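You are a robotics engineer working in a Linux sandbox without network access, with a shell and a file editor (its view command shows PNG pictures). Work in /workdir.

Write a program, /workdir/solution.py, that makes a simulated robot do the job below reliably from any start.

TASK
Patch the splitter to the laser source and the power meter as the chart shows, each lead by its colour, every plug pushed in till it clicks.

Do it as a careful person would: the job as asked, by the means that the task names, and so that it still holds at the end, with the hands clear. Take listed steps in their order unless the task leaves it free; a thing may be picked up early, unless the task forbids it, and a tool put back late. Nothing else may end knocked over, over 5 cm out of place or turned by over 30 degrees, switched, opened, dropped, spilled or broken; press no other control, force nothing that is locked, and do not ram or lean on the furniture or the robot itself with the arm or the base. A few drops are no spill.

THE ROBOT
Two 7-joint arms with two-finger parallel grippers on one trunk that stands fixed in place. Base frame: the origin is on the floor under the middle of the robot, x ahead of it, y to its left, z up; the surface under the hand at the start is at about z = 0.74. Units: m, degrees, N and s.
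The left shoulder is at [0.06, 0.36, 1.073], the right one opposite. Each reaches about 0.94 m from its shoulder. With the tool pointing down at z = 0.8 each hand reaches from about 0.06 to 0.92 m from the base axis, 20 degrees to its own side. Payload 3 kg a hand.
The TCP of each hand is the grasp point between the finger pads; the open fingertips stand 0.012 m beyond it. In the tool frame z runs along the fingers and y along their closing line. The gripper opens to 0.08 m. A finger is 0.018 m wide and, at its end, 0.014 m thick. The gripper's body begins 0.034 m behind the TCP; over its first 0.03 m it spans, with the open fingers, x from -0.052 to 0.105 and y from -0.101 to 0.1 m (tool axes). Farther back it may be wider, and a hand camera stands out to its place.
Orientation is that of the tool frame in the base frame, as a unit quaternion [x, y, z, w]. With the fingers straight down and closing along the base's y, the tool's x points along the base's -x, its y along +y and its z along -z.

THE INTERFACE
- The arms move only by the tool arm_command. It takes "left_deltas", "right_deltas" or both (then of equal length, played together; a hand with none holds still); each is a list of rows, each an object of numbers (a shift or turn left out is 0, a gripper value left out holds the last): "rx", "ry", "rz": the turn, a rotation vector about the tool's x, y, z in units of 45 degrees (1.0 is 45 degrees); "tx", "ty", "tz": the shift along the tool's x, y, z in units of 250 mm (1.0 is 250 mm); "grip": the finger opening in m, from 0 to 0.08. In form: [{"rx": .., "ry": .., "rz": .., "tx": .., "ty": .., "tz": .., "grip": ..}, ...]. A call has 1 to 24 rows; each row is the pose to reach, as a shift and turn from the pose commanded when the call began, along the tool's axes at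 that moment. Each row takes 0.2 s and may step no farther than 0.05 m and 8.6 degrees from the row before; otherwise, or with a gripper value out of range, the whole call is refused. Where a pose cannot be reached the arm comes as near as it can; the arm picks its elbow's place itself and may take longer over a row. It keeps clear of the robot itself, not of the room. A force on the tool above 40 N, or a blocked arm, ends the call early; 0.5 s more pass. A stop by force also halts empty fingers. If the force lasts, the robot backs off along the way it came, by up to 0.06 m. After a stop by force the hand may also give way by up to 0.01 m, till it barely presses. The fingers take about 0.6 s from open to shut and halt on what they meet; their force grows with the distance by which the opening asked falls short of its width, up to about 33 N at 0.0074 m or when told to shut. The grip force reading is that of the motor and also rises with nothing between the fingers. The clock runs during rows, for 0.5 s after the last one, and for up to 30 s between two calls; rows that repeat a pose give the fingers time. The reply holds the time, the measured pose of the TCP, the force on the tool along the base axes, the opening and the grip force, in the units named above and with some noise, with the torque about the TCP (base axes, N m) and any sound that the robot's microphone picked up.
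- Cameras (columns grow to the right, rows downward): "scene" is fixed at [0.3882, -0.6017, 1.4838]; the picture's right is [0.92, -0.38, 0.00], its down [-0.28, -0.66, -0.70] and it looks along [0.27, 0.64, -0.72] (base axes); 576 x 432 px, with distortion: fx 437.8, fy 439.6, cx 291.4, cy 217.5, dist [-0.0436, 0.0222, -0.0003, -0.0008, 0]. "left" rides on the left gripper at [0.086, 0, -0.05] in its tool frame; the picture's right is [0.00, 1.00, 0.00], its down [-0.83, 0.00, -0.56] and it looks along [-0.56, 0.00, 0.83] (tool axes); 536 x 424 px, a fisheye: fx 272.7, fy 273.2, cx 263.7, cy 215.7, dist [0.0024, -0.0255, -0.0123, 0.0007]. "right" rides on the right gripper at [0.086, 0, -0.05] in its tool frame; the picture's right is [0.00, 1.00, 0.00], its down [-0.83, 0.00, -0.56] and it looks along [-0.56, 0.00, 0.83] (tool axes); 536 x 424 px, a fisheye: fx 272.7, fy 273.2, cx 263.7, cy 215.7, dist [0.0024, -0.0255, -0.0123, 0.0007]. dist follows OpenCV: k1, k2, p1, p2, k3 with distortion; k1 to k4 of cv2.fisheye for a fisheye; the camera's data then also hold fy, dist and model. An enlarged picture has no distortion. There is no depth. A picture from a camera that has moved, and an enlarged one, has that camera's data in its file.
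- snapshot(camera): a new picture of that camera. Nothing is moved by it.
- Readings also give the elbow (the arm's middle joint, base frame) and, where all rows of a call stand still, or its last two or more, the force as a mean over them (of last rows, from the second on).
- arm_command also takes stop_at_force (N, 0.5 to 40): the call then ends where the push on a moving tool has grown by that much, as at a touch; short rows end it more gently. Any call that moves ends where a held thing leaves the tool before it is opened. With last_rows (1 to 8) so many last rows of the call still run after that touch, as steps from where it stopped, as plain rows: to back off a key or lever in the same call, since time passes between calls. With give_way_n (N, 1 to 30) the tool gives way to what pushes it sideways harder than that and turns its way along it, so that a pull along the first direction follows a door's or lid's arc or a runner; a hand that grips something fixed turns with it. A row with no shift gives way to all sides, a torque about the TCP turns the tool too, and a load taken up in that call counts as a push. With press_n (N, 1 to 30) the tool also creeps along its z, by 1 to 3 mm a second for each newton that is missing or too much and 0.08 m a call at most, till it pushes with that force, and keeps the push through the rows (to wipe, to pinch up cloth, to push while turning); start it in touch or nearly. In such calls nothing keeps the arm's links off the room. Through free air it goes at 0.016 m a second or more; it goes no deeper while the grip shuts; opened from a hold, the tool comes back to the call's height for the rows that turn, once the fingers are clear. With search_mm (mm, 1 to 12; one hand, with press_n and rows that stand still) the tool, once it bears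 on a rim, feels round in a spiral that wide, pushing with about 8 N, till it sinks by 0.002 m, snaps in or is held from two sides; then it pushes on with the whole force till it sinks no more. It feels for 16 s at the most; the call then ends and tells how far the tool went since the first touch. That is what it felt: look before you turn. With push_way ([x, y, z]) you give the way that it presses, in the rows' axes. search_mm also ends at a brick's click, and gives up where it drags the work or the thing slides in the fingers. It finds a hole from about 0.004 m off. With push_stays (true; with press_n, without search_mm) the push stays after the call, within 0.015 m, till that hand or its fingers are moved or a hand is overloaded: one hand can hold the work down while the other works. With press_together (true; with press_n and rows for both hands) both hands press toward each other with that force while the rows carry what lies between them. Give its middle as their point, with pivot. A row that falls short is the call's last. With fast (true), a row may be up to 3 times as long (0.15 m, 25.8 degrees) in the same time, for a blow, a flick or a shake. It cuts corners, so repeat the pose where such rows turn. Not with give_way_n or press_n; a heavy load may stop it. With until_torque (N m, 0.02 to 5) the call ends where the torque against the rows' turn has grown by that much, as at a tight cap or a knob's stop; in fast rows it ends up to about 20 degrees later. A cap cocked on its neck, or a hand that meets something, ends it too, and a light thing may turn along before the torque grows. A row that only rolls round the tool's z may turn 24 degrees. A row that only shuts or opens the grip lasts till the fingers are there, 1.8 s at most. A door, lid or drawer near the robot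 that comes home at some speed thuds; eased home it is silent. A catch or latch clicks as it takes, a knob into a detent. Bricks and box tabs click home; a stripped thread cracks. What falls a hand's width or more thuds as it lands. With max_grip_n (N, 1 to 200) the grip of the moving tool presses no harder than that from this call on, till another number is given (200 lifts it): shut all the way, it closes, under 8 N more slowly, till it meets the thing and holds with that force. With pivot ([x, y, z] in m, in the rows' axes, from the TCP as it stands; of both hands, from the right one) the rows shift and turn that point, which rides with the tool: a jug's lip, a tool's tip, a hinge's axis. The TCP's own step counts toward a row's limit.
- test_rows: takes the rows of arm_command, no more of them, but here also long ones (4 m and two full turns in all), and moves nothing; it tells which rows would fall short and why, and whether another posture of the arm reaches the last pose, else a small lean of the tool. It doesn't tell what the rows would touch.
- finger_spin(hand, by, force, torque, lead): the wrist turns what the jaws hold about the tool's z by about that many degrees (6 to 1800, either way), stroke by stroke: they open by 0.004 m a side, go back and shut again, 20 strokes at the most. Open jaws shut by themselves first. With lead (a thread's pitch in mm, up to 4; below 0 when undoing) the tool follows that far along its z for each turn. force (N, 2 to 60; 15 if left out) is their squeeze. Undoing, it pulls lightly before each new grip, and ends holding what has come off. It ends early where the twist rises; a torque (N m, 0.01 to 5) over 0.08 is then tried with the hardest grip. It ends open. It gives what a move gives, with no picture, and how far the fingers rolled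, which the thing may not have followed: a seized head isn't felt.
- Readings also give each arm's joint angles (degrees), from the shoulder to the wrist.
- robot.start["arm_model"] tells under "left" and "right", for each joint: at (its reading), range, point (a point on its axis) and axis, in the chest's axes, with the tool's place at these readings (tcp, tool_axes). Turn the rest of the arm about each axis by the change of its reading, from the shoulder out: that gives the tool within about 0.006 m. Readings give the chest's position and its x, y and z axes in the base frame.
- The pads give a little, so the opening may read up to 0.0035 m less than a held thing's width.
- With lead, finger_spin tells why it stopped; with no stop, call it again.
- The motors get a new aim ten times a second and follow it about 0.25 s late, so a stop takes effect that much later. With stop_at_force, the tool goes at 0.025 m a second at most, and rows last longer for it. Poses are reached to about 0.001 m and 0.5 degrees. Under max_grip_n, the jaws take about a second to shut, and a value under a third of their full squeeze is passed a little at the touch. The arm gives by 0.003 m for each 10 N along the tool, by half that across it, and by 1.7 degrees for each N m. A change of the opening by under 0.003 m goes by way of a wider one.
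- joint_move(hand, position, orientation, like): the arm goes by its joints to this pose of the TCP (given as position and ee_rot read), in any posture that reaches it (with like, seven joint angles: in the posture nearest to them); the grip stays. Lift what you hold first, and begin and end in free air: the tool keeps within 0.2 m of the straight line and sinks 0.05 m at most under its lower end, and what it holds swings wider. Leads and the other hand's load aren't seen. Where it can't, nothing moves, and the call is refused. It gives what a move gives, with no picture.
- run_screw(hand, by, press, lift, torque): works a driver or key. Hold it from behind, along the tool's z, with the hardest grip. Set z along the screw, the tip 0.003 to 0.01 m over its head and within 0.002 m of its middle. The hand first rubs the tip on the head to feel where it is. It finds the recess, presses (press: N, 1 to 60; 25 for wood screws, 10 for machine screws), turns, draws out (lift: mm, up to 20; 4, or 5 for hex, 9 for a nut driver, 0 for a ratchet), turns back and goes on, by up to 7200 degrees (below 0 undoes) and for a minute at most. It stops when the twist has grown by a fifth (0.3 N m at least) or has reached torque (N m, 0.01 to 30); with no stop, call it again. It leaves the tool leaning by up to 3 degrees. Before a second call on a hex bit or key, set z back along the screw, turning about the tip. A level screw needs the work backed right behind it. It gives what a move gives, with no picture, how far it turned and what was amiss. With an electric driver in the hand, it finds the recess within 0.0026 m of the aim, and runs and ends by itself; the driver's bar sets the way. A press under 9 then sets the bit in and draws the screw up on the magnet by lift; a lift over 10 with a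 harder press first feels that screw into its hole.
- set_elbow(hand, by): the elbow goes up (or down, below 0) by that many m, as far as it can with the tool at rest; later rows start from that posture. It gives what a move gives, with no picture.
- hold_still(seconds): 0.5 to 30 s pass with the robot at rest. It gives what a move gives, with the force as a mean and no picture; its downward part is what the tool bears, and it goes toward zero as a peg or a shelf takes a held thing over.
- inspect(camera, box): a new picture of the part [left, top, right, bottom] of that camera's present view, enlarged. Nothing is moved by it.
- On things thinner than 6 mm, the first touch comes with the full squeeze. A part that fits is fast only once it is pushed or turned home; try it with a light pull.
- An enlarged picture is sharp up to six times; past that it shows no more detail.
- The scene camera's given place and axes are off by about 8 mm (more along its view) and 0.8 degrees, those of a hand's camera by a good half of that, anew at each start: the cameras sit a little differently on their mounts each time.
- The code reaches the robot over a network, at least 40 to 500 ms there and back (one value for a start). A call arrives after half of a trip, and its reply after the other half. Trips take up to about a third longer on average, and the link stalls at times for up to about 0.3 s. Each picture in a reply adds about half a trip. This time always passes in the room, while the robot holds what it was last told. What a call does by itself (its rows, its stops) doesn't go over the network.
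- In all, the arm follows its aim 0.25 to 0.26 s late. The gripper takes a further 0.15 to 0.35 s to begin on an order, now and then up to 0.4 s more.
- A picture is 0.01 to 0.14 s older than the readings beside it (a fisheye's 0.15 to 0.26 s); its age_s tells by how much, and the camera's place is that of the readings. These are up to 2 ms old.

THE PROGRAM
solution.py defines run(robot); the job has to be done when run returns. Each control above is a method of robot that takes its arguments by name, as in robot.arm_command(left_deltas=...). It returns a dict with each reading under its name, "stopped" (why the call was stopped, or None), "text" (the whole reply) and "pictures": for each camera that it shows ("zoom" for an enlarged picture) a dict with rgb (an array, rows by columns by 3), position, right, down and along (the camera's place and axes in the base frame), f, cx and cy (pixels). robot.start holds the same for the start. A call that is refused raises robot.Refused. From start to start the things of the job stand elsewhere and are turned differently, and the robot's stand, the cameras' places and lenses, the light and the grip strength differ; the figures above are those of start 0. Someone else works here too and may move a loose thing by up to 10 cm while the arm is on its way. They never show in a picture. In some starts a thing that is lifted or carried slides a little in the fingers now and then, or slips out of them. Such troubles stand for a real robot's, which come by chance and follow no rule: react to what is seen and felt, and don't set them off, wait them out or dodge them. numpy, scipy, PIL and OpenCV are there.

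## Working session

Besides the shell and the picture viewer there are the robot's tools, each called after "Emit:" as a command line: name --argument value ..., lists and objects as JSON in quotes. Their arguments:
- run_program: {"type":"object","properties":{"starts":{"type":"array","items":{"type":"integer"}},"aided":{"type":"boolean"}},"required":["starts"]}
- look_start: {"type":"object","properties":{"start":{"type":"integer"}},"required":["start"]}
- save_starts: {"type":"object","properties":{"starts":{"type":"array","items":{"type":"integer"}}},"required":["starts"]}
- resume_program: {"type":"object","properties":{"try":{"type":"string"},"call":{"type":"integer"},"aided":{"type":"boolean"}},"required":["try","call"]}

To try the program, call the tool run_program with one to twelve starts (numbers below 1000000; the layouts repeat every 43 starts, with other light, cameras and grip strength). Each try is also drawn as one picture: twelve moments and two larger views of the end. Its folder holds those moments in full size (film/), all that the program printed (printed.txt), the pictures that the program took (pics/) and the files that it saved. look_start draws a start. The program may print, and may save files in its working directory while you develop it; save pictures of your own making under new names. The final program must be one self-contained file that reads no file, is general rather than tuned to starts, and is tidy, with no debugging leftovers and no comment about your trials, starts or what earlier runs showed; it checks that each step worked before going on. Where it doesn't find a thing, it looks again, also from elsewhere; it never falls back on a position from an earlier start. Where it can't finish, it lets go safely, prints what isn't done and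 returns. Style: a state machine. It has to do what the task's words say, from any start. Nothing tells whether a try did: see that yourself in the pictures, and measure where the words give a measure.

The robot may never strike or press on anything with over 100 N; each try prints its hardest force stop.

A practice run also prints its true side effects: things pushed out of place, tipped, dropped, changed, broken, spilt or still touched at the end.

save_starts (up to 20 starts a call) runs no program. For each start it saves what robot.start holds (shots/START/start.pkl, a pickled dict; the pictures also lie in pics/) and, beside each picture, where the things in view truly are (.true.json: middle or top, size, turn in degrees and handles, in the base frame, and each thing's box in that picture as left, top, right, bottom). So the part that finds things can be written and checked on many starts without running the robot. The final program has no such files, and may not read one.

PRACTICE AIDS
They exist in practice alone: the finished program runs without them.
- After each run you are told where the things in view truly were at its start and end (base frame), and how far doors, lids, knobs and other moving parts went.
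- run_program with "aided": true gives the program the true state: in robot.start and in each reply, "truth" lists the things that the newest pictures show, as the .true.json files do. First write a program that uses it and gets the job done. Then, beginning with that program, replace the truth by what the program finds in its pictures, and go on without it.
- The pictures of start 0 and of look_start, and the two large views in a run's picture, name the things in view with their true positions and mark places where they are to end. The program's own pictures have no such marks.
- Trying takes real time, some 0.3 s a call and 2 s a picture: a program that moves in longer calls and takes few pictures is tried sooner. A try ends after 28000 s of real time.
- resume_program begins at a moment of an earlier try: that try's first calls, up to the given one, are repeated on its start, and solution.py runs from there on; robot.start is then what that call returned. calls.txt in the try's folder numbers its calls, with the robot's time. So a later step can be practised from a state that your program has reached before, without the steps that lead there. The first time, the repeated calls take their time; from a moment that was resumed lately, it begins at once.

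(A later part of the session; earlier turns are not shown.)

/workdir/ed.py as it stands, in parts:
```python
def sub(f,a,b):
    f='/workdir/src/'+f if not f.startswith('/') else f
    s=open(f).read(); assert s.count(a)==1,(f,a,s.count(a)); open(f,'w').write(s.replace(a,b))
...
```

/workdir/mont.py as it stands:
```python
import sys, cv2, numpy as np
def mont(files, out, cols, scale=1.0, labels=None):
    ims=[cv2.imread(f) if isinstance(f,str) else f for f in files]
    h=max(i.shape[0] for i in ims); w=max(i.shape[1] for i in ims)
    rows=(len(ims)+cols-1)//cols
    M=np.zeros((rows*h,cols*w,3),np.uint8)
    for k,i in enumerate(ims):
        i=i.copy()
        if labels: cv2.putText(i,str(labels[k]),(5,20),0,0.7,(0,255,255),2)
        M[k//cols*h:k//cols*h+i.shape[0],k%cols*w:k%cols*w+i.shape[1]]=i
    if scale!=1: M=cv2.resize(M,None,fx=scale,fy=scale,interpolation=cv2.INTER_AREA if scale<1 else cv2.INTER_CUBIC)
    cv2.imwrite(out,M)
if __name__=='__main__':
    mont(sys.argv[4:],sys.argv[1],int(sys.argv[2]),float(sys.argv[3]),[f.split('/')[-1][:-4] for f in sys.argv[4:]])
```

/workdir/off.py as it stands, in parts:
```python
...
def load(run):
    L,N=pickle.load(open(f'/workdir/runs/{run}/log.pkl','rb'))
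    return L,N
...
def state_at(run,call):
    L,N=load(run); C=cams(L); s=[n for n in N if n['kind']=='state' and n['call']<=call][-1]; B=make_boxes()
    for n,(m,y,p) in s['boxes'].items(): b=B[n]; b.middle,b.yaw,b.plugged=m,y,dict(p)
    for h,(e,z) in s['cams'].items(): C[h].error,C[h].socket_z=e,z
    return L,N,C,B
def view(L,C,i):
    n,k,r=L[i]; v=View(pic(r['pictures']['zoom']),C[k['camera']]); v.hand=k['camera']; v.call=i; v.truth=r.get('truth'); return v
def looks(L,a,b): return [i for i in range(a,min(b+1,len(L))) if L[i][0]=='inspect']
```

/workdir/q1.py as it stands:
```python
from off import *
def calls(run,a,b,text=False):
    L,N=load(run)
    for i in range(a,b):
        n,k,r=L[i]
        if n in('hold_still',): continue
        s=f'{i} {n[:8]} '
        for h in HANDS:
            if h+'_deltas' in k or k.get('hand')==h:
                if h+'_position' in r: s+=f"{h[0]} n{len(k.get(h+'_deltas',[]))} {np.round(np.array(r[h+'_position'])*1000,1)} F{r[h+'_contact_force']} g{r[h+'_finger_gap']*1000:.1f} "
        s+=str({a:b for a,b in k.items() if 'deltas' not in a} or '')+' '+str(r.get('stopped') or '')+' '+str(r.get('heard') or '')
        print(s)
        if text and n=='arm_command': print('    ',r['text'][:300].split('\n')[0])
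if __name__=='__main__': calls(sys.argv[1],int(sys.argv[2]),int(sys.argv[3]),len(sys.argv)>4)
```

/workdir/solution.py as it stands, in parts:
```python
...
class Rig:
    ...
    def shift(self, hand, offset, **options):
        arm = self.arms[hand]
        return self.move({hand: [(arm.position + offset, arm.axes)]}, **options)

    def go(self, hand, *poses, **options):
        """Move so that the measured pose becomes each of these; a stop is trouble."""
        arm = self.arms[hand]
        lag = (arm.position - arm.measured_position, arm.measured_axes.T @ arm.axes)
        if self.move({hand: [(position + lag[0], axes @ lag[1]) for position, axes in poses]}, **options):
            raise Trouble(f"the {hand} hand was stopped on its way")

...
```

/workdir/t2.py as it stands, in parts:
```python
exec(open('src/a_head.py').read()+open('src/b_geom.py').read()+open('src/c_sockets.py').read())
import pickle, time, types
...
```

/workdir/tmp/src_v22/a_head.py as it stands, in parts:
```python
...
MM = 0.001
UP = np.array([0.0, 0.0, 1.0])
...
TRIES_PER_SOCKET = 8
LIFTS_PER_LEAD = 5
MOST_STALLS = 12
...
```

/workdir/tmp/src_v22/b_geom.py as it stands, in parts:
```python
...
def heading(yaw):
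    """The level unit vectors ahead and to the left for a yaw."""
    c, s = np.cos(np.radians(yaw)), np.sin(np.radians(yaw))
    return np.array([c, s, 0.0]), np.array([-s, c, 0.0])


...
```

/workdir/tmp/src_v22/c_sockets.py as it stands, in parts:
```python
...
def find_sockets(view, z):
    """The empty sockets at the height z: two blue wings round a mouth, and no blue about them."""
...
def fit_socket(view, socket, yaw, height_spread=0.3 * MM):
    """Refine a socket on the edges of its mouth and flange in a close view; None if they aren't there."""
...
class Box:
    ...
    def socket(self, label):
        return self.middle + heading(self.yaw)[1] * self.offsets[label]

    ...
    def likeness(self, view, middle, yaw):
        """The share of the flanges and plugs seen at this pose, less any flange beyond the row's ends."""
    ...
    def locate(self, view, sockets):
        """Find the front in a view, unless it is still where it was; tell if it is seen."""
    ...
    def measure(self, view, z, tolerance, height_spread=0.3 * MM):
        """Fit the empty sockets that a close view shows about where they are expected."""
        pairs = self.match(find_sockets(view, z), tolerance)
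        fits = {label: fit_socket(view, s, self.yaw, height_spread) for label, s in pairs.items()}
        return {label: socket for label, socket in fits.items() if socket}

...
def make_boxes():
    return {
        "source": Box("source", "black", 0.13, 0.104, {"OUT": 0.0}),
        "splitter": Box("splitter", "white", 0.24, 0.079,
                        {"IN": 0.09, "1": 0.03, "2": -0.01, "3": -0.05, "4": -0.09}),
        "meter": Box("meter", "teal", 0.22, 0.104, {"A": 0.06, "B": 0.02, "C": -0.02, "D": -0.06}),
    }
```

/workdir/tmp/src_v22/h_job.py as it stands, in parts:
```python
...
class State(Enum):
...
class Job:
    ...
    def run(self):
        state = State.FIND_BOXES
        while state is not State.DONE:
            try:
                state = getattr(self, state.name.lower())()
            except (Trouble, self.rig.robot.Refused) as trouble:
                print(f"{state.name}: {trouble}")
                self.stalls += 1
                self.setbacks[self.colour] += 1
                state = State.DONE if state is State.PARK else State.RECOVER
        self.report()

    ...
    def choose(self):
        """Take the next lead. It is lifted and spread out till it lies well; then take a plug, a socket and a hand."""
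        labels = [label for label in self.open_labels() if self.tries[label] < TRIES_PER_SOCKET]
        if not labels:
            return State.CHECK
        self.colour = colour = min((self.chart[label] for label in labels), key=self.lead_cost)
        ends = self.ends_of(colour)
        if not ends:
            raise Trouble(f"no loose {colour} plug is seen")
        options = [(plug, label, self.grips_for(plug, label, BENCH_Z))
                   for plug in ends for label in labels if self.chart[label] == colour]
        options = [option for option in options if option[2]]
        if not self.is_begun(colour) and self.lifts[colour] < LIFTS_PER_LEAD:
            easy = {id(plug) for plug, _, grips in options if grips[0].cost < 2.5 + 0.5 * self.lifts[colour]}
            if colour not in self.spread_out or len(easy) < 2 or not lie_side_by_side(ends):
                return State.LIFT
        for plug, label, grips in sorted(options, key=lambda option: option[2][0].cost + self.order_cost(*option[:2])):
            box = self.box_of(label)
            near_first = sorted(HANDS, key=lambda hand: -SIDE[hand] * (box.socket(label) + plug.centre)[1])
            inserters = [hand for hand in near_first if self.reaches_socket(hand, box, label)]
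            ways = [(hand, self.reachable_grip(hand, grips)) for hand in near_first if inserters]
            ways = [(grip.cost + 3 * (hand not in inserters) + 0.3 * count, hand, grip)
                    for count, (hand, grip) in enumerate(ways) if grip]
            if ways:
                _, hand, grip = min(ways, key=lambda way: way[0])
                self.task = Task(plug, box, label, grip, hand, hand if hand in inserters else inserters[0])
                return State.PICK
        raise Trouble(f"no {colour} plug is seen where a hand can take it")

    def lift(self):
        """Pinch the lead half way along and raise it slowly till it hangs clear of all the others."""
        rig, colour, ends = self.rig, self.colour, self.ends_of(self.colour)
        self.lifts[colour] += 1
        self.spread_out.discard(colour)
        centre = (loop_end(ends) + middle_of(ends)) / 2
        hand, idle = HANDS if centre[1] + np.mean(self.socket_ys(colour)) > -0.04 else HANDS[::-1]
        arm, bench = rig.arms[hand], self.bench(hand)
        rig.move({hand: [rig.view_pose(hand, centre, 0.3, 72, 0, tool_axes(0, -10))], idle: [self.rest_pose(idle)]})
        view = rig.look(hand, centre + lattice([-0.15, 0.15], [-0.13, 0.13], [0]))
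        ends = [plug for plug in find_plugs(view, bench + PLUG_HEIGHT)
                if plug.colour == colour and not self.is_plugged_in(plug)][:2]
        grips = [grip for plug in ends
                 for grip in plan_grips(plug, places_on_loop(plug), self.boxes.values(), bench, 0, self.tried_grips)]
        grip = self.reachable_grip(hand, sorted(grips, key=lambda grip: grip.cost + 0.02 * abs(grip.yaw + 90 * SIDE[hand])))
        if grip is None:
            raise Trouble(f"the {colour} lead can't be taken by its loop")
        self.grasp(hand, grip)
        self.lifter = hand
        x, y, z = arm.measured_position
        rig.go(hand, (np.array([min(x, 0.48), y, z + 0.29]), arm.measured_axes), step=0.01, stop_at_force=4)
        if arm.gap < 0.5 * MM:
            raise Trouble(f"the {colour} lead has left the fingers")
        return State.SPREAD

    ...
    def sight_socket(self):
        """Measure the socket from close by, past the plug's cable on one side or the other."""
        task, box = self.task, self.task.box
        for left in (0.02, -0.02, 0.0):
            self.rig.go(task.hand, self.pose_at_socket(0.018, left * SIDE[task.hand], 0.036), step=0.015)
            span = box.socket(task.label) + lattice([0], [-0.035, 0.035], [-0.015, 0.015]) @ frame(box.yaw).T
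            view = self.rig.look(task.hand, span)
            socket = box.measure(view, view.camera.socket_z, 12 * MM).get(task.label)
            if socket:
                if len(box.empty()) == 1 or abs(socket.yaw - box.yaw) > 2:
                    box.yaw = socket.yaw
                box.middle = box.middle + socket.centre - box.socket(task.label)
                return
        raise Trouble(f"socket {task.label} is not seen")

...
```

View /workdir/tmp/top.png

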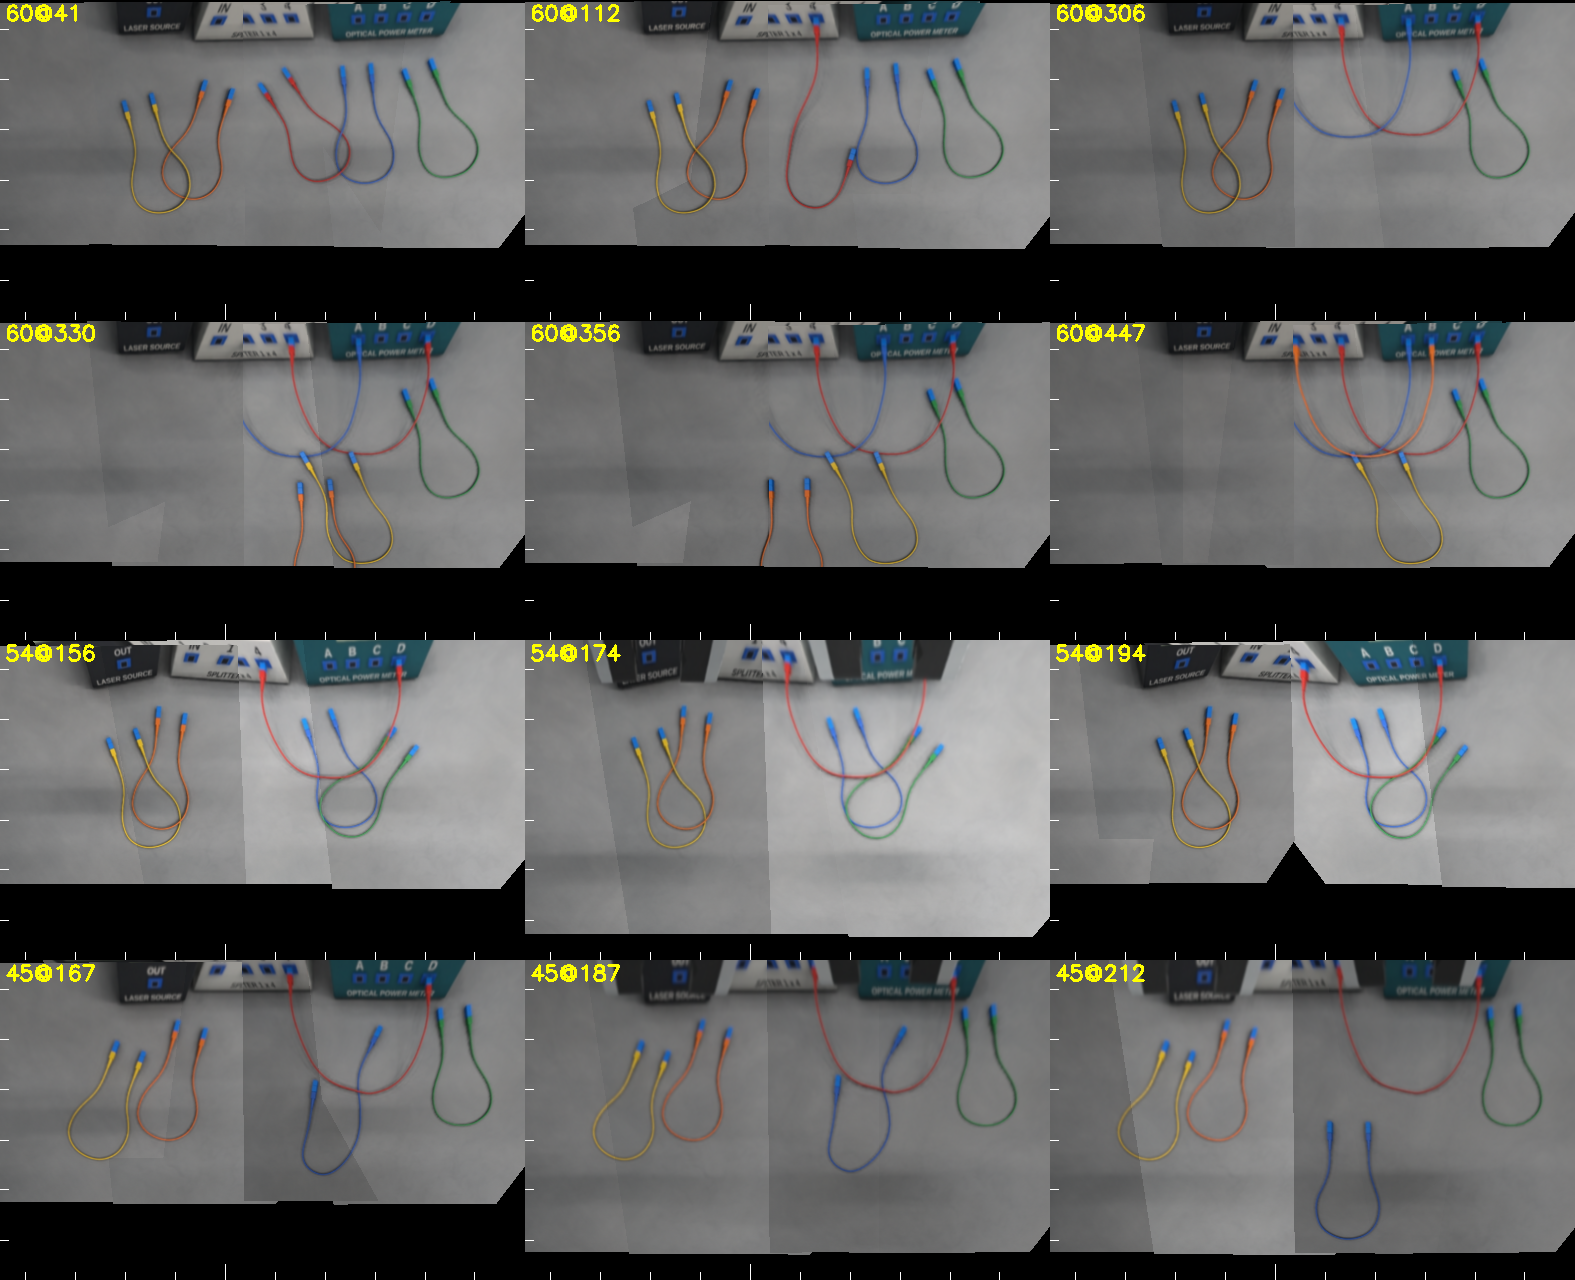

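View /workdir/tmp/q10.png

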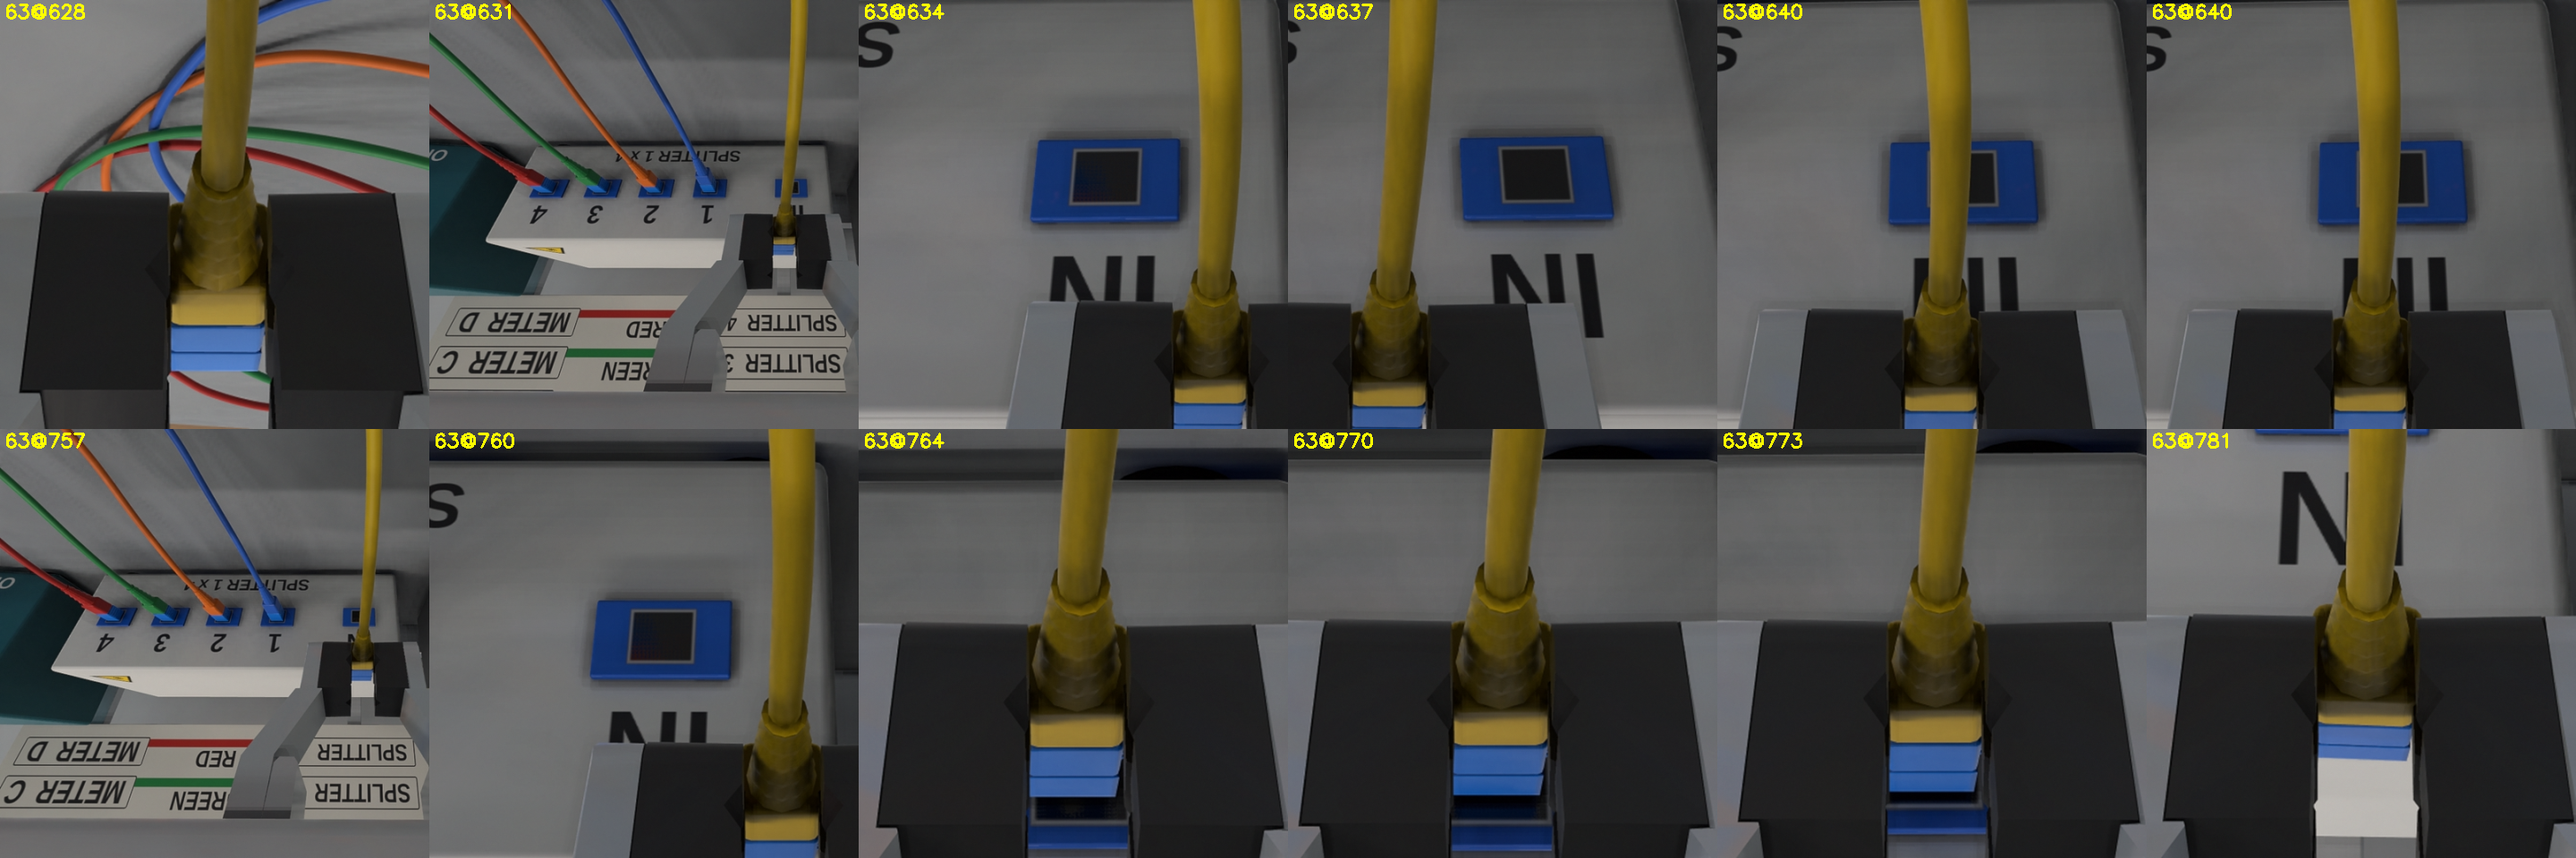

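```bash
cd /workdir && sed -n 140,230p src/c_sockets.py; python3 - <<'E'
from off import *
run='022_start63'
for call in (634,637,680,683,760):
    L,N,C,B=state_at(run,call); i=looks(L,call-1,call+3)[0]; v=view(L,C,i)
    S=find_sockets(v,v.camera.socket_z); b=B['splitter']
    print(i,[(s.face,np.round((s.centre-b.socket('IN'))*1000,1)) for s in S], b.yaw)
    for s in S: print('   ',fit_socket(v,s,b.yaw))
E
python3 q1.py 022_start63 773 806 | cut -c1-200
```

```text
        return total / len(self.offsets)

    def locate(self, view, sockets):
        """Find the front in a view, unless it is still where it was; tell if it is seen."""
        yaws = np.arange(-40, 41, 2.0) if len(self.offsets) > 1 else [self.yaw]
        trials = [(socket.centre - heading(yaw)[1] * self.offsets[label], yaw)
                  for socket in sockets if socket.face == self.face
                  for label in self.offsets for yaw in yaws]
        if self.middle is not None:
            trials = [trial for trial in trials if np.linalg.norm(trial[0] - self.middle) < 0.15]
        scores = np.array([self.likeness(view, *trial) for trial in trials])
        if self.middle is not None and self.likeness(view, self.middle, self.yaw) > np.max(scores - 0.1, initial=0.7):
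            return True
        if not trials or scores.max() < 0.7:
            return False
        best = trials[scores.argmax()][0]
        good = [trial for trial, score in zip(trials, scores)
                if score > scores.max() - 0.03 and np.linalg.norm(trial[0] - best) < 0.02]
        self.middle, self.yaw = (np.mean(part, axis=0) for part in zip(*good))
        self.adjust(self.match(sockets, 12 * MM))
        return True

    def match(self, sockets, tolerance):
        """The sockets that lie where this box has one, by label."""
        pairs = {}
        for label in self.empty():
            own = [(np.linalg.norm(s.centre - self.socket(label)), s) for s in sockets if s.face == self.face]
            distance, socket = min(own, key=lambda pair: pair[0], default=(np.inf, None))
            if distance < tolerance:
                pairs[label] = socket
        return pairs

    def measure(self, view, z, tolerance, height_spread=0.3 * MM):
        """Fit the empty sockets that a close view shows about where they are expected."""
        pairs = self.match(find_sockets(view, z), tolerance)
        fits = {label: fit_socket(view, s, self.yaw, height_spread) for label, s in pairs.items()}
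        return {label: socket for label, socket in fits.items() if socket}

    def adjust(self, pairs):
        """Refine the pose on sockets of known label."""
        if not pairs:
            return
        offsets = np.array([self.offsets[label] for label in pairs])
        centres = np.array([socket.centre for socket in pairs.values()])
        if len(pairs) > 1:
            left = (offsets - offsets.mean()) @ centres
            self.yaw = np.degrees(np.arctan2(-left[0], left[1]))
        elif next(iter(pairs.values())).yaw is not None:
            self.yaw = next(iter(pairs.values())).yaw
        self.middle = centres.mean(0) - heading(self.yaw)[1] * offsets.mean()


def fit_mount(camera, views, box):
    """Fit the camera's mounting error, with the box's pose, to its sockets in several views.

    Gives the root mean square of the misses, infinite if too few views show the sockets.
    """
    spread = np.array([10 * MM] * 3 + [0.02] * 3)
    for height_spread in (10 * MM, 0.3 * MM):
        sightings = []
        for view in views:
            view.remount(camera.error)
            if box.locate(view, find_sockets(view, camera.socket_z)):
                fits = box.measure(view, camera.socket_z, 8 * MM, height_spread)
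                sightings += [(view, box.offsets[label], view.project(socket.centre))
                              for label, socket in fits.items()]
        if len({id(sighting[0]) for sighting in sightings}) < len(views) - 1:
            return np.inf

        def misses(values):
            parts = [0.1 * values[:6] / spread]
            for seen, offset, pixel in sightings:
                seen.remount(values[:6])
                centre = values[6:9] + heading(values[9])[1] * offset
                parts.append((seen.project(centre) - pixel) / seen.pixels_per_m(centre) / MM)
            return np.concatenate(parts)

        fit = least_squares(misses, [*camera.error, *box.middle, box.yaw], x_scale="jac",
                            loss="soft_l1", f_scale=0.3)
        camera.error, camera.socket_z = fit.x[:6], fit.x[8]
        box.middle, box.yaw = fit.x[6:9], fit.x[9]
    return np.sqrt(np.mean(fit.fun[6:] ** 2)) * MM


def make_boxes():
    return {
        "source": Box("source", "black", 0.13, 0.104, {"OUT": 0.0}),
        "splitter": Box("splitter", "white", 0.24, 0.079,
                        {"IN": 0.09, "1": 0.03, "2": -0.01, "3": -0.05, "4": -0.09}),
        "meter": Box("meter", "teal", 0.22, 0.104, {"A": 0.06, "B": 0.02, "C": -0.02, "D": -0.06}),
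    }
634 [('white', array([-11.4,   4. ,   0. ])), ('black', array([170.2,  17. ,   0. ])), ('black', array([198.5,  16. ,  -0. ]))] -2.0
    Socket(centre=array([0.79491597, 0.18531412, 0.78400536]), face='white', yaw=np.float64(-0.35006588977979125))
    None
    None
637 [('white', array([-11.4,   4.4,   0. ])), ('black', array([203.6, -26.4,   0. ]))] -2.0
    Socket(centre=array([0.79500287, 0.18536263, 0.78397933]), face='white', yaw=np.float64(0.06268300976522385))
    None
680 [('white', array([-11.6,   4.2,   0. ])), ('black', array([172.8,  17.8,   0. ]))] -2.0
    Socket(centre=array([0.79471335, 0.18525627, 0.78397838]), face='white', yaw=np.float64(-0.3952124013783079))
    None
683 [('white', array([-11.2,   4.7,   0. ])), ('black', array([171.7, -24.8,   0. ]))] -2.0
    Socket(centre=array([0.79504872, 0.1853553 , 0.78397132]), face='white', yaw=np.float64(0.2252226033708608))
    None
760 [('white', array([1.5, 0.5, 0. ])), ('black', array([164.4,  22.4,   0. ]))] 0.0
    Socket(centre=array([0.79476457, 0.1856399 , 0.78402294]), face='white', yaw=np.float64(-0.3696857531693222))
    None
773 inspect {'camera': 'left', 'box': [228, 270, 306, 351]}  
774 arm_comm l n10 [753.3 184.8 795.9] F[-1.4, -0.4, 0.4] g7.7 {'stop_at_force': 5} stopped in row 10 (left hand): the force on the tool changed by as much as was asked; the commanded pose now lies on
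775 arm_comm l n2 [753.8 184.9 795.8] F[-6.7, 0.7, 1.8] g7.7   
776 arm_comm l n2 [754.4 184.3 796.1] F[-12.4, -0.4, 2.3] g7.7   
777 arm_comm l n2 [756.7 187.5 791.7] F[-6.8, -1.8, -1.3] g7.7 {'press_n': 11, 'search_mm': 5, 'push_way': [-0.9435804062761048, 0.0007607453697854458, 0.33114262510028086]}  
778 arm_comm l n8 [735.  190.3 792.8] F[0.4, -0.5, -0.8] g7.7 {'stop_at_force': 15}  
779 arm_comm l n5 [735.3 188.9 846.1] F[0.2, -0.4, 0.3] g7.7   
781 inspect {'camera': 'left', 'box': [228, 272, 306, 351]}  
782 arm_comm l n4 [689.3 185.7 848.2] F[0.1, 0.1, -0.1] g7.7   
784 inspect {'camera': 'left', 'box': [39, 239, 329, 311]}  
785 arm_comm l n5 [730.4 207.5 830. ] F[0.1, 0.3, 0.3] g7.7   
787 inspect {'camera': 'left', 'box': [177, 241, 287, 313]}  
788 inspect {'camera': 'left', 'box': [228, 272, 306, 345]}  
789 arm_comm l n6 [739.5 184.4 794.6] F[0.5, 0.7, 0.2] g7.7 {'stop_at_force': 6}  
791 inspect {'camera': 'left', 'box': [227, 273, 306, 345]}  
792 arm_comm l n3 [745.7 186.8 793.7] F[0.4, -0.2, -0.5] g7.7   
794 inspect {'camera': 'left', 'box': [230, 273, 308, 345]}  
795 arm_comm l n2 [745.8 185.8 794.3] F[-0.1, 0.3, 0.1] g7.7   
797 inspect {'camera': 'left', 'box': [227, 274, 306, 346]}  
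798 arm_comm l n12 [755.5 186.1 794. ] F[-0.1, -0.1, -0.2] g7.7 {'stop_at_force': 5}  
799 arm_comm l n2 [757.6 186.1 793.9] F[-1.8, -1.4, -0.9] g7.7   
800 arm_comm l n2 [759.1 186.  794.1] F[-2.0, -1.3, -0.1] g7.7   
801 arm_comm l n2 [760.7 186.1 794. ] F[-6.0, -0.6, 1.7] g7.7   
802 arm_comm l n2 [761.6 185.9 794.2] F[-7.9, -0.2, 2.5] g7.7   
803 arm_comm l n2 [763.1 185.9 794. ] F[-7.0, 0.4, 1.1] g7.7   
804 arm_comm l n2 [765.3 185.8 793.9] F[-6.7, 0.3, 1.3] g7.7   snap
805 arm_comm l n1 [765.3 185.9 793.8] F[0.2, 1.6, 0.1] g17.7   
```

```bash
cd /workdir && cat > q30.py <<'E'
"""q30.py run...: jumps of the box poses between states"""
from off import *
for run in sys.argv[1:]:
    L,N=load(run); st=[n for n in N if n['kind']=='state' and all(b[0] is not None for b in n['boxes'].values())]; B=make_boxes(); out=[]
    for a,b in zip(st,st[1:]):
        if a['name'] in('find_boxes','calibrate','read_chart'): continue
        for name in B:
            (m0,y0,_),(m1,y1,_)=a['boxes'][name],b['boxes'][name]
            d=max(np.linalg.norm(m1+heading(y1)[1]*o-m0-heading(y0)[1]*o) for o in B[name].offsets.values())
            if d>0.004: out.append(f"{name[:3]} {a['name']}@{a['call']} {d*1000:.0f}mm y{y0:.0f}>{y1:.0f}")
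    print(run,'; '.join(out))
E
python3 q30.py $(ls runs | grep ^022)
```

```text
022_start45 met survey@181 11mm y0>-6; met carry@229 10mm y-4>-0
022_start49 sou carry@578 7mm y0>0; sou align@584 7mm y0>0
022_start50 
022_start52 
022_start54 
022_start55 
022_start56 spl survey@227 4mm y-2>-2; spl carry@317 4mm y-2>-2; spl survey@343 5mm y-2>-2; spl carry@482 6mm y-2>-3; spl survey@514 4mm y-3>-2; spl carry@617 6mm y-2>-2
022_start57 sou carry@494 5mm y-3>-3; sou align@500 5mm y-3>-5
022_start59 
022_start60 
022_start62 spl carry@613 5mm y-1>1
022_start63 spl carry@625 14mm y0>-2; spl survey@648 15mm y-2>0; spl carry@671 14mm y0>-2; spl survey@694 13mm y-2>0
```

```bash
cd /workdir && python3 - <<'E'
from off import *
for run,call,name in (('022_start63',631,'splitter'),('022_start45',183,'meter'),('022_start49',583,'source'),('022_start62',619,'splitter')):
    L,N,C,B=state_at(run,call-1); b=B[name]
    for i in looks(L,call,call+(3 if name=='meter' else 1)):
        v=view(L,C,i); S=find_sockets(v,v.camera.socket_z)
        b2=replace(b); l0=b.likeness(v,b.middle,b.yaw); ok=b2.locate(v,S)
        print(run,i,'stored',round(l0,2),ok,'new',round(b2.likeness(v,b2.middle,b2.yaw),2),np.round((b2.middle-b.middle)*1000,1),round(b2.yaw-b.yaw,1),[(s.face,np.round((s.centre-b.middle)*1000).astype(int)[:2]) for s in S if s.face==b.face])
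E
```

```text
022_start63 631 stored 0.65 True new 0.68 [10.4 -1.  -0.7] -2.0 [('white', array([  8, -92])), ('white', array([  9, -52])), ('white', array([ 10, -11]))]
022_start45 184 stored 0.81 True new 0.8 [-3.5  4.7 -0.6] -6.1 [('teal', array([-1, 26])), ('teal', array([ 2, 63]))]
022_start45 185 stored 0.5 False new 0.5 [0. 0. 0.] 0.0 []
022_start45 186 stored 0.56 False new 0.56 [0. 0. 0.] 0.0 [('teal', array([ 3, 60]))]
022_start49 584 stored 0.5 True new 1.0 [ 6.5  3.1 -0.2] 0.0 [('black', array([6, 3]))]
022_start62 619 stored 0.72 True new 1.0 [-0.6  3.3 -0.8] 2.0 [('white', array([  3, -89])), ('white', array([-5, 36])), ('white', array([  8, -53])), ('white', array([  8, -11]))]
```

```bash
cd /workdir && python3 q1.py 022_start54 159 167 | cut -c1-150;  python3 q1.py 022_start54 179 185 | cut -c1-150; python3 q1.py 022_start54 198 206 | cut -c1-150; python3 q1.py 022_start45 172 181 | cut -c1-250; python3 - <<'E'
from off import *
import collections
for run in sorted(glob.glob('/workdir/runs/022*')):
    run=run.split('/')[-1]; L,N=load(run)
    print(run,[ (round(min(n['gaps'].values())*1000,1), round(min(L[n['call']][2]['left_position'][2],L[n['call']][2]['right_position'][2])*1000,1)) for n in N if n['kind']=='grasp' and n['grip']['along']<-0.13])
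E
```

```text
159 inspect {'camera': 'right', 'box': [142, 56, 384, 289]}  
160 test_row   
161 arm_comm r n21 [ 489.1 -255.7  869.1] F[-0.5, 0.5, -0.7] g18.0   
162 arm_comm r n11 [ 487.5 -254.7  770.4] F[-0.5, 0.7, -0.3] g18.0 {'stop_at_force': 8}  
163 arm_comm r n9 [ 487.2 -256.1  756. ] F[-0.2, -0.1, 0.7] g18.0 {'stop_at_force': 3}  
164 arm_comm r n6 [ 487.4 -256.   755. ] F[-0.8, -0.4, 0.6] g18.0 {'stop_at_force': 3} stopped in row 4 (right hand): the force on the tool changed by
165 arm_comm r n2 [ 487.5 -256.9  755.3] F[-0.7, 0.6, 0.1] g18.0   
166 arm_comm r n1 [ 488.  -256.9  755.4] F[0.4, 0.2, 0.1] g0.0   
179 arm_comm r n22 [ 490.5 -265.3  868.2] F[-0.9, 0.4, 0.4] g14.2   
180 arm_comm r n11 [ 488.8 -264.4  770.4] F[0.5, -0.4, 0.4] g14.2 {'stop_at_force': 8}  
181 arm_comm r n9 [ 490.8 -264.3  756.3] F[0.5, 0.7, 0.1] g14.2 {'stop_at_force': 3}  
182 arm_comm r n7 [ 490.2 -264.1  755.1] F[-0.4, -0.6, 0.3] g14.2 {'stop_at_force': 3} stopped in row 6 (right hand): the force on the tool changed by
183 arm_comm r n2 [ 490.2 -264.1  755.1] F[0.2, 0.4, 1.3] g14.2   
184 arm_comm r n1 [ 490.2 -264.1  755.4] F[-0.7, -1.0, 1.7] g0.0   
198 test_row   
199 arm_comm r n24 [ 497.  -273.4  868.4] F[1.3, 0.3, 0.1] g14.2   
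200 arm_comm r n1 [ 495.9 -273.2  868.5] F[-0.3, 0.2, -1.3] g14.2   
201 arm_comm r n11 [ 495.7 -271.9  771.3] F[0.1, 1.0, -0.2] g14.2 {'stop_at_force': 8}  
202 arm_comm r n9 [ 497.6 -272.1  756. ] F[-0.1, -0.2, -0.1] g14.2 {'stop_at_force': 3}  
203 arm_comm r n7 [ 496.4 -272.1  752.4] F[-0.1, -0.2, -0.6] g14.2 {'stop_at_force': 3}  
204 arm_comm r n1 [ 496.4 -272.1  752.5] F[0.8, 0.2, 0.2] g1.6   
205 arm_comm r n24 [ 484.3 -271.6  983.5] F[0.5, 0.2, 0.2] g1.6 {'stop_at_force': 4}  
172 arm_comm r n24 [ 471.5 -234.5  881.8] F[0.3, -0.2, -0.3] g17.8   
173 arm_comm r n5 [ 459.5 -239.7  867.1] F[0.4, 0.3, 0.8] g17.8   
174 arm_comm r n11 [ 460.1 -238.4  770. ] F[-0.3, 0.1, -0.8] g17.8 {'stop_at_force': 8}  
175 arm_comm r n9 [ 458.4 -241.1  754.9] F[0.6, 0.3, 0.5] g17.8 {'stop_at_force': 3}  
176 arm_comm r n6 [ 459.3 -239.3  753. ] F[0.2, 0.3, 0.1] g17.8 {'stop_at_force': 3}  
177 arm_comm r n1 [ 459.5 -239.3  753.3] F[-0.5, -0.6, 2.3] g2.0   
178 arm_comm r n24 [ 459.4 -239.4  753.3] F[-0.3, 0.2, -0.4] g2.0 {'stop_at_force': 4} stopped in row 1 (right hand): the force on the tool changed by as much as was asked; the commanded pose now lies on the row's line, as far along as the tool got 
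179 arm_comm r n2 [ 468.6 -239.1  765.5] F[0.0, 0.2, -0.2] g2.0   
180 arm_comm r n1 [ 468.6 -239.1  765.5] F[0.6, -0.3, -0.5] g17.9   
022_start45 [(2.1, 753.3), (2.0, 753.3), (1.2, 752.6), (1.7, 752.4), (1.9, 753.1), (1.8, 752.7)]
022_start49 [(1.9, 753.2), (1.8, 753.4), (1.3, 752.6), (1.6, 752.9), (1.7, 753.4)]
022_start50 [(2.0, 753.4), (1.3, 752.3), (1.9, 752.4), (1.9, 753.0), (1.5, 752.6)]
022_start52 [(1.4, 753.0), (0.8, 753.5), (1.8, 753.1), (1.3, 752.6), (1.5, 752.9)]
022_start54 [(1.8, 753.3), (1.6, 752.5), (1.1, 753.2), (1.3, 752.7), (1.1, 752.5)]
022_start55 [(1.7, 752.8), (1.2, 753.5), (1.8, 752.9), (1.6, 753.0), (1.3, 752.3)]
022_start56 [(2.2, 753.4), (2.5, 753.6), (2.4, 754.0), (2.0, 752.2), (2.3, 753.5)]
022_start57 [(1.8, 753.4), (2.0, 753.3), (1.2, 752.6), (1.9, 752.8), (2.2, 753.6)]
022_start59 [(2.1, 752.3), (2.4, 753.0), (2.0, 752.8), (2.0, 753.0), (2.3, 753.2)]
022_start60 [(1.9, 753.3), (1.6, 752.3), (1.6, 752.4), (1.6, 752.7), (1.6, 752.4), (1.7, 752.3)]
022_start62 [(2.2, 753.3), (2.0, 753.1), (1.9, 752.3), (1.7, 752.4), (2.2, 753.3)]
022_start63 [(1.6, 752.4), (1.7, 753.1), (2.4, 753.4), (1.4, 752.5), (2.1, 753.7)]
```

```bash
cd /workdir && python3 - <<'E'
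from ed import *
sub('c_sockets.py','np.max(scores - 0.1, initial=0.7)','np.max(scores - 0.1, initial=0.6)')
sub('h_job.py','socket = box.measure(view, view.camera.socket_z, 12 * MM).get(task.label)','socket = box.measure(view, view.camera.socket_z, 17 * MM).get(task.label)')
sub('a_head.py','LIFTS_PER_LEAD = 5','LIFTS_PER_LEAD = 7')
sub('h_job.py','''        x, y, z = arm.measured_position
        rig.go(hand, (np.array([min(x, 0.48)''','''        x, y, z = arm.measured_position
        rig.shift(hand, 0.01 * UP)
        rig.go(hand, (np.array([min(x, 0.48)''')
sub('h_job.py','''                state = State.DONE if state is State.PARK else State.RECOVER
''','''                state = State.RECOVER if state is not State.PARK and self.stalls < MOST_STALLS + 3 else State.DONE
''')
sub('h_job.py','2.5 + 0.5 * self.lifts[colour]','2.5 + 0.4 * self.lifts[colour]')
E
cat src/*.py dev.py > solution.py; python3 -c "import solution"; cat q12.py; python3 q12.py $(ls runs | grep -E "^0(22|17)") 2>&1 | cut -c1-250 | head -30
```

```text
"""when did the boxes move"""
from off import *
for run in sys.argv[1:]:
    L,N=load(run); last={}; out=[]
    states=[(n['call'],n['name']) for n in N if n['kind']=='state']
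    for i,(n,k,r) in enumerate(L):
        for t in r.get('truth') or []:
            if t['name'] in('laser source','power meter','test splitter'):
                c=np.array(t['centre']); y=t['yaw']
                if t['name'] in last:
                    c0,y0,i0=last[t['name']]
                    if np.linalg.norm(c-c0)>0.004 or abs(wrap(y-y0))>2:
                        st=[s for s in states if s[0]<i][-1][1]
                        out.append(f"{t['name'].split()[1][:5]} {i0}-{i}({st}) d{np.round((c-c0)*1000).astype(int).tolist()} {wrap(y-y0):.0f}deg")
                last[t['name']]=(c,y,i)
    print(run[4:],'; '.join(out))
start45 
start49 split 295-296(carry) d[-30, -18, 0] 18deg; split 298-305(lay_down) d[-7, 0, 0] 3deg
start50 
start52 
start54 
start55 
start56 
start57 meter 789-790(survey) d[-100, -17, 0] 13deg; split 786-799(pick) d[-148, -56, 3] 10deg
start59 
start60 meter 646-647(survey) d[-36, 12, 0] -14deg; split 614-672(lay_down) d[-66, -13, 0] -3deg
start62 meter 544-568(survey) d[-37, -30, 0] 19deg; split 567-575(survey) d[-90, -57, 0] 35deg; split 581-603(lay_down) d[-10, -5, 0] -3deg; split 603-654(check) d[-15, -8, 0] -1deg
start63 meter 563-564(lay_down) d[-4, 2, 0] 0deg; meter 564-565(survey) d[-222, 120, 0] -52deg; sourc 400-595(survey) d[1, 11, 0] -5deg; split 561-609(survey) d[-65, 29, 0] -32deg; meter 651-652(lay_down) d[5, -20, 0] 4deg
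start45 
start49 
start50 
start52 
start54 
start55 
start56 
start57 
start59 
start60 
start62 
start63 
```

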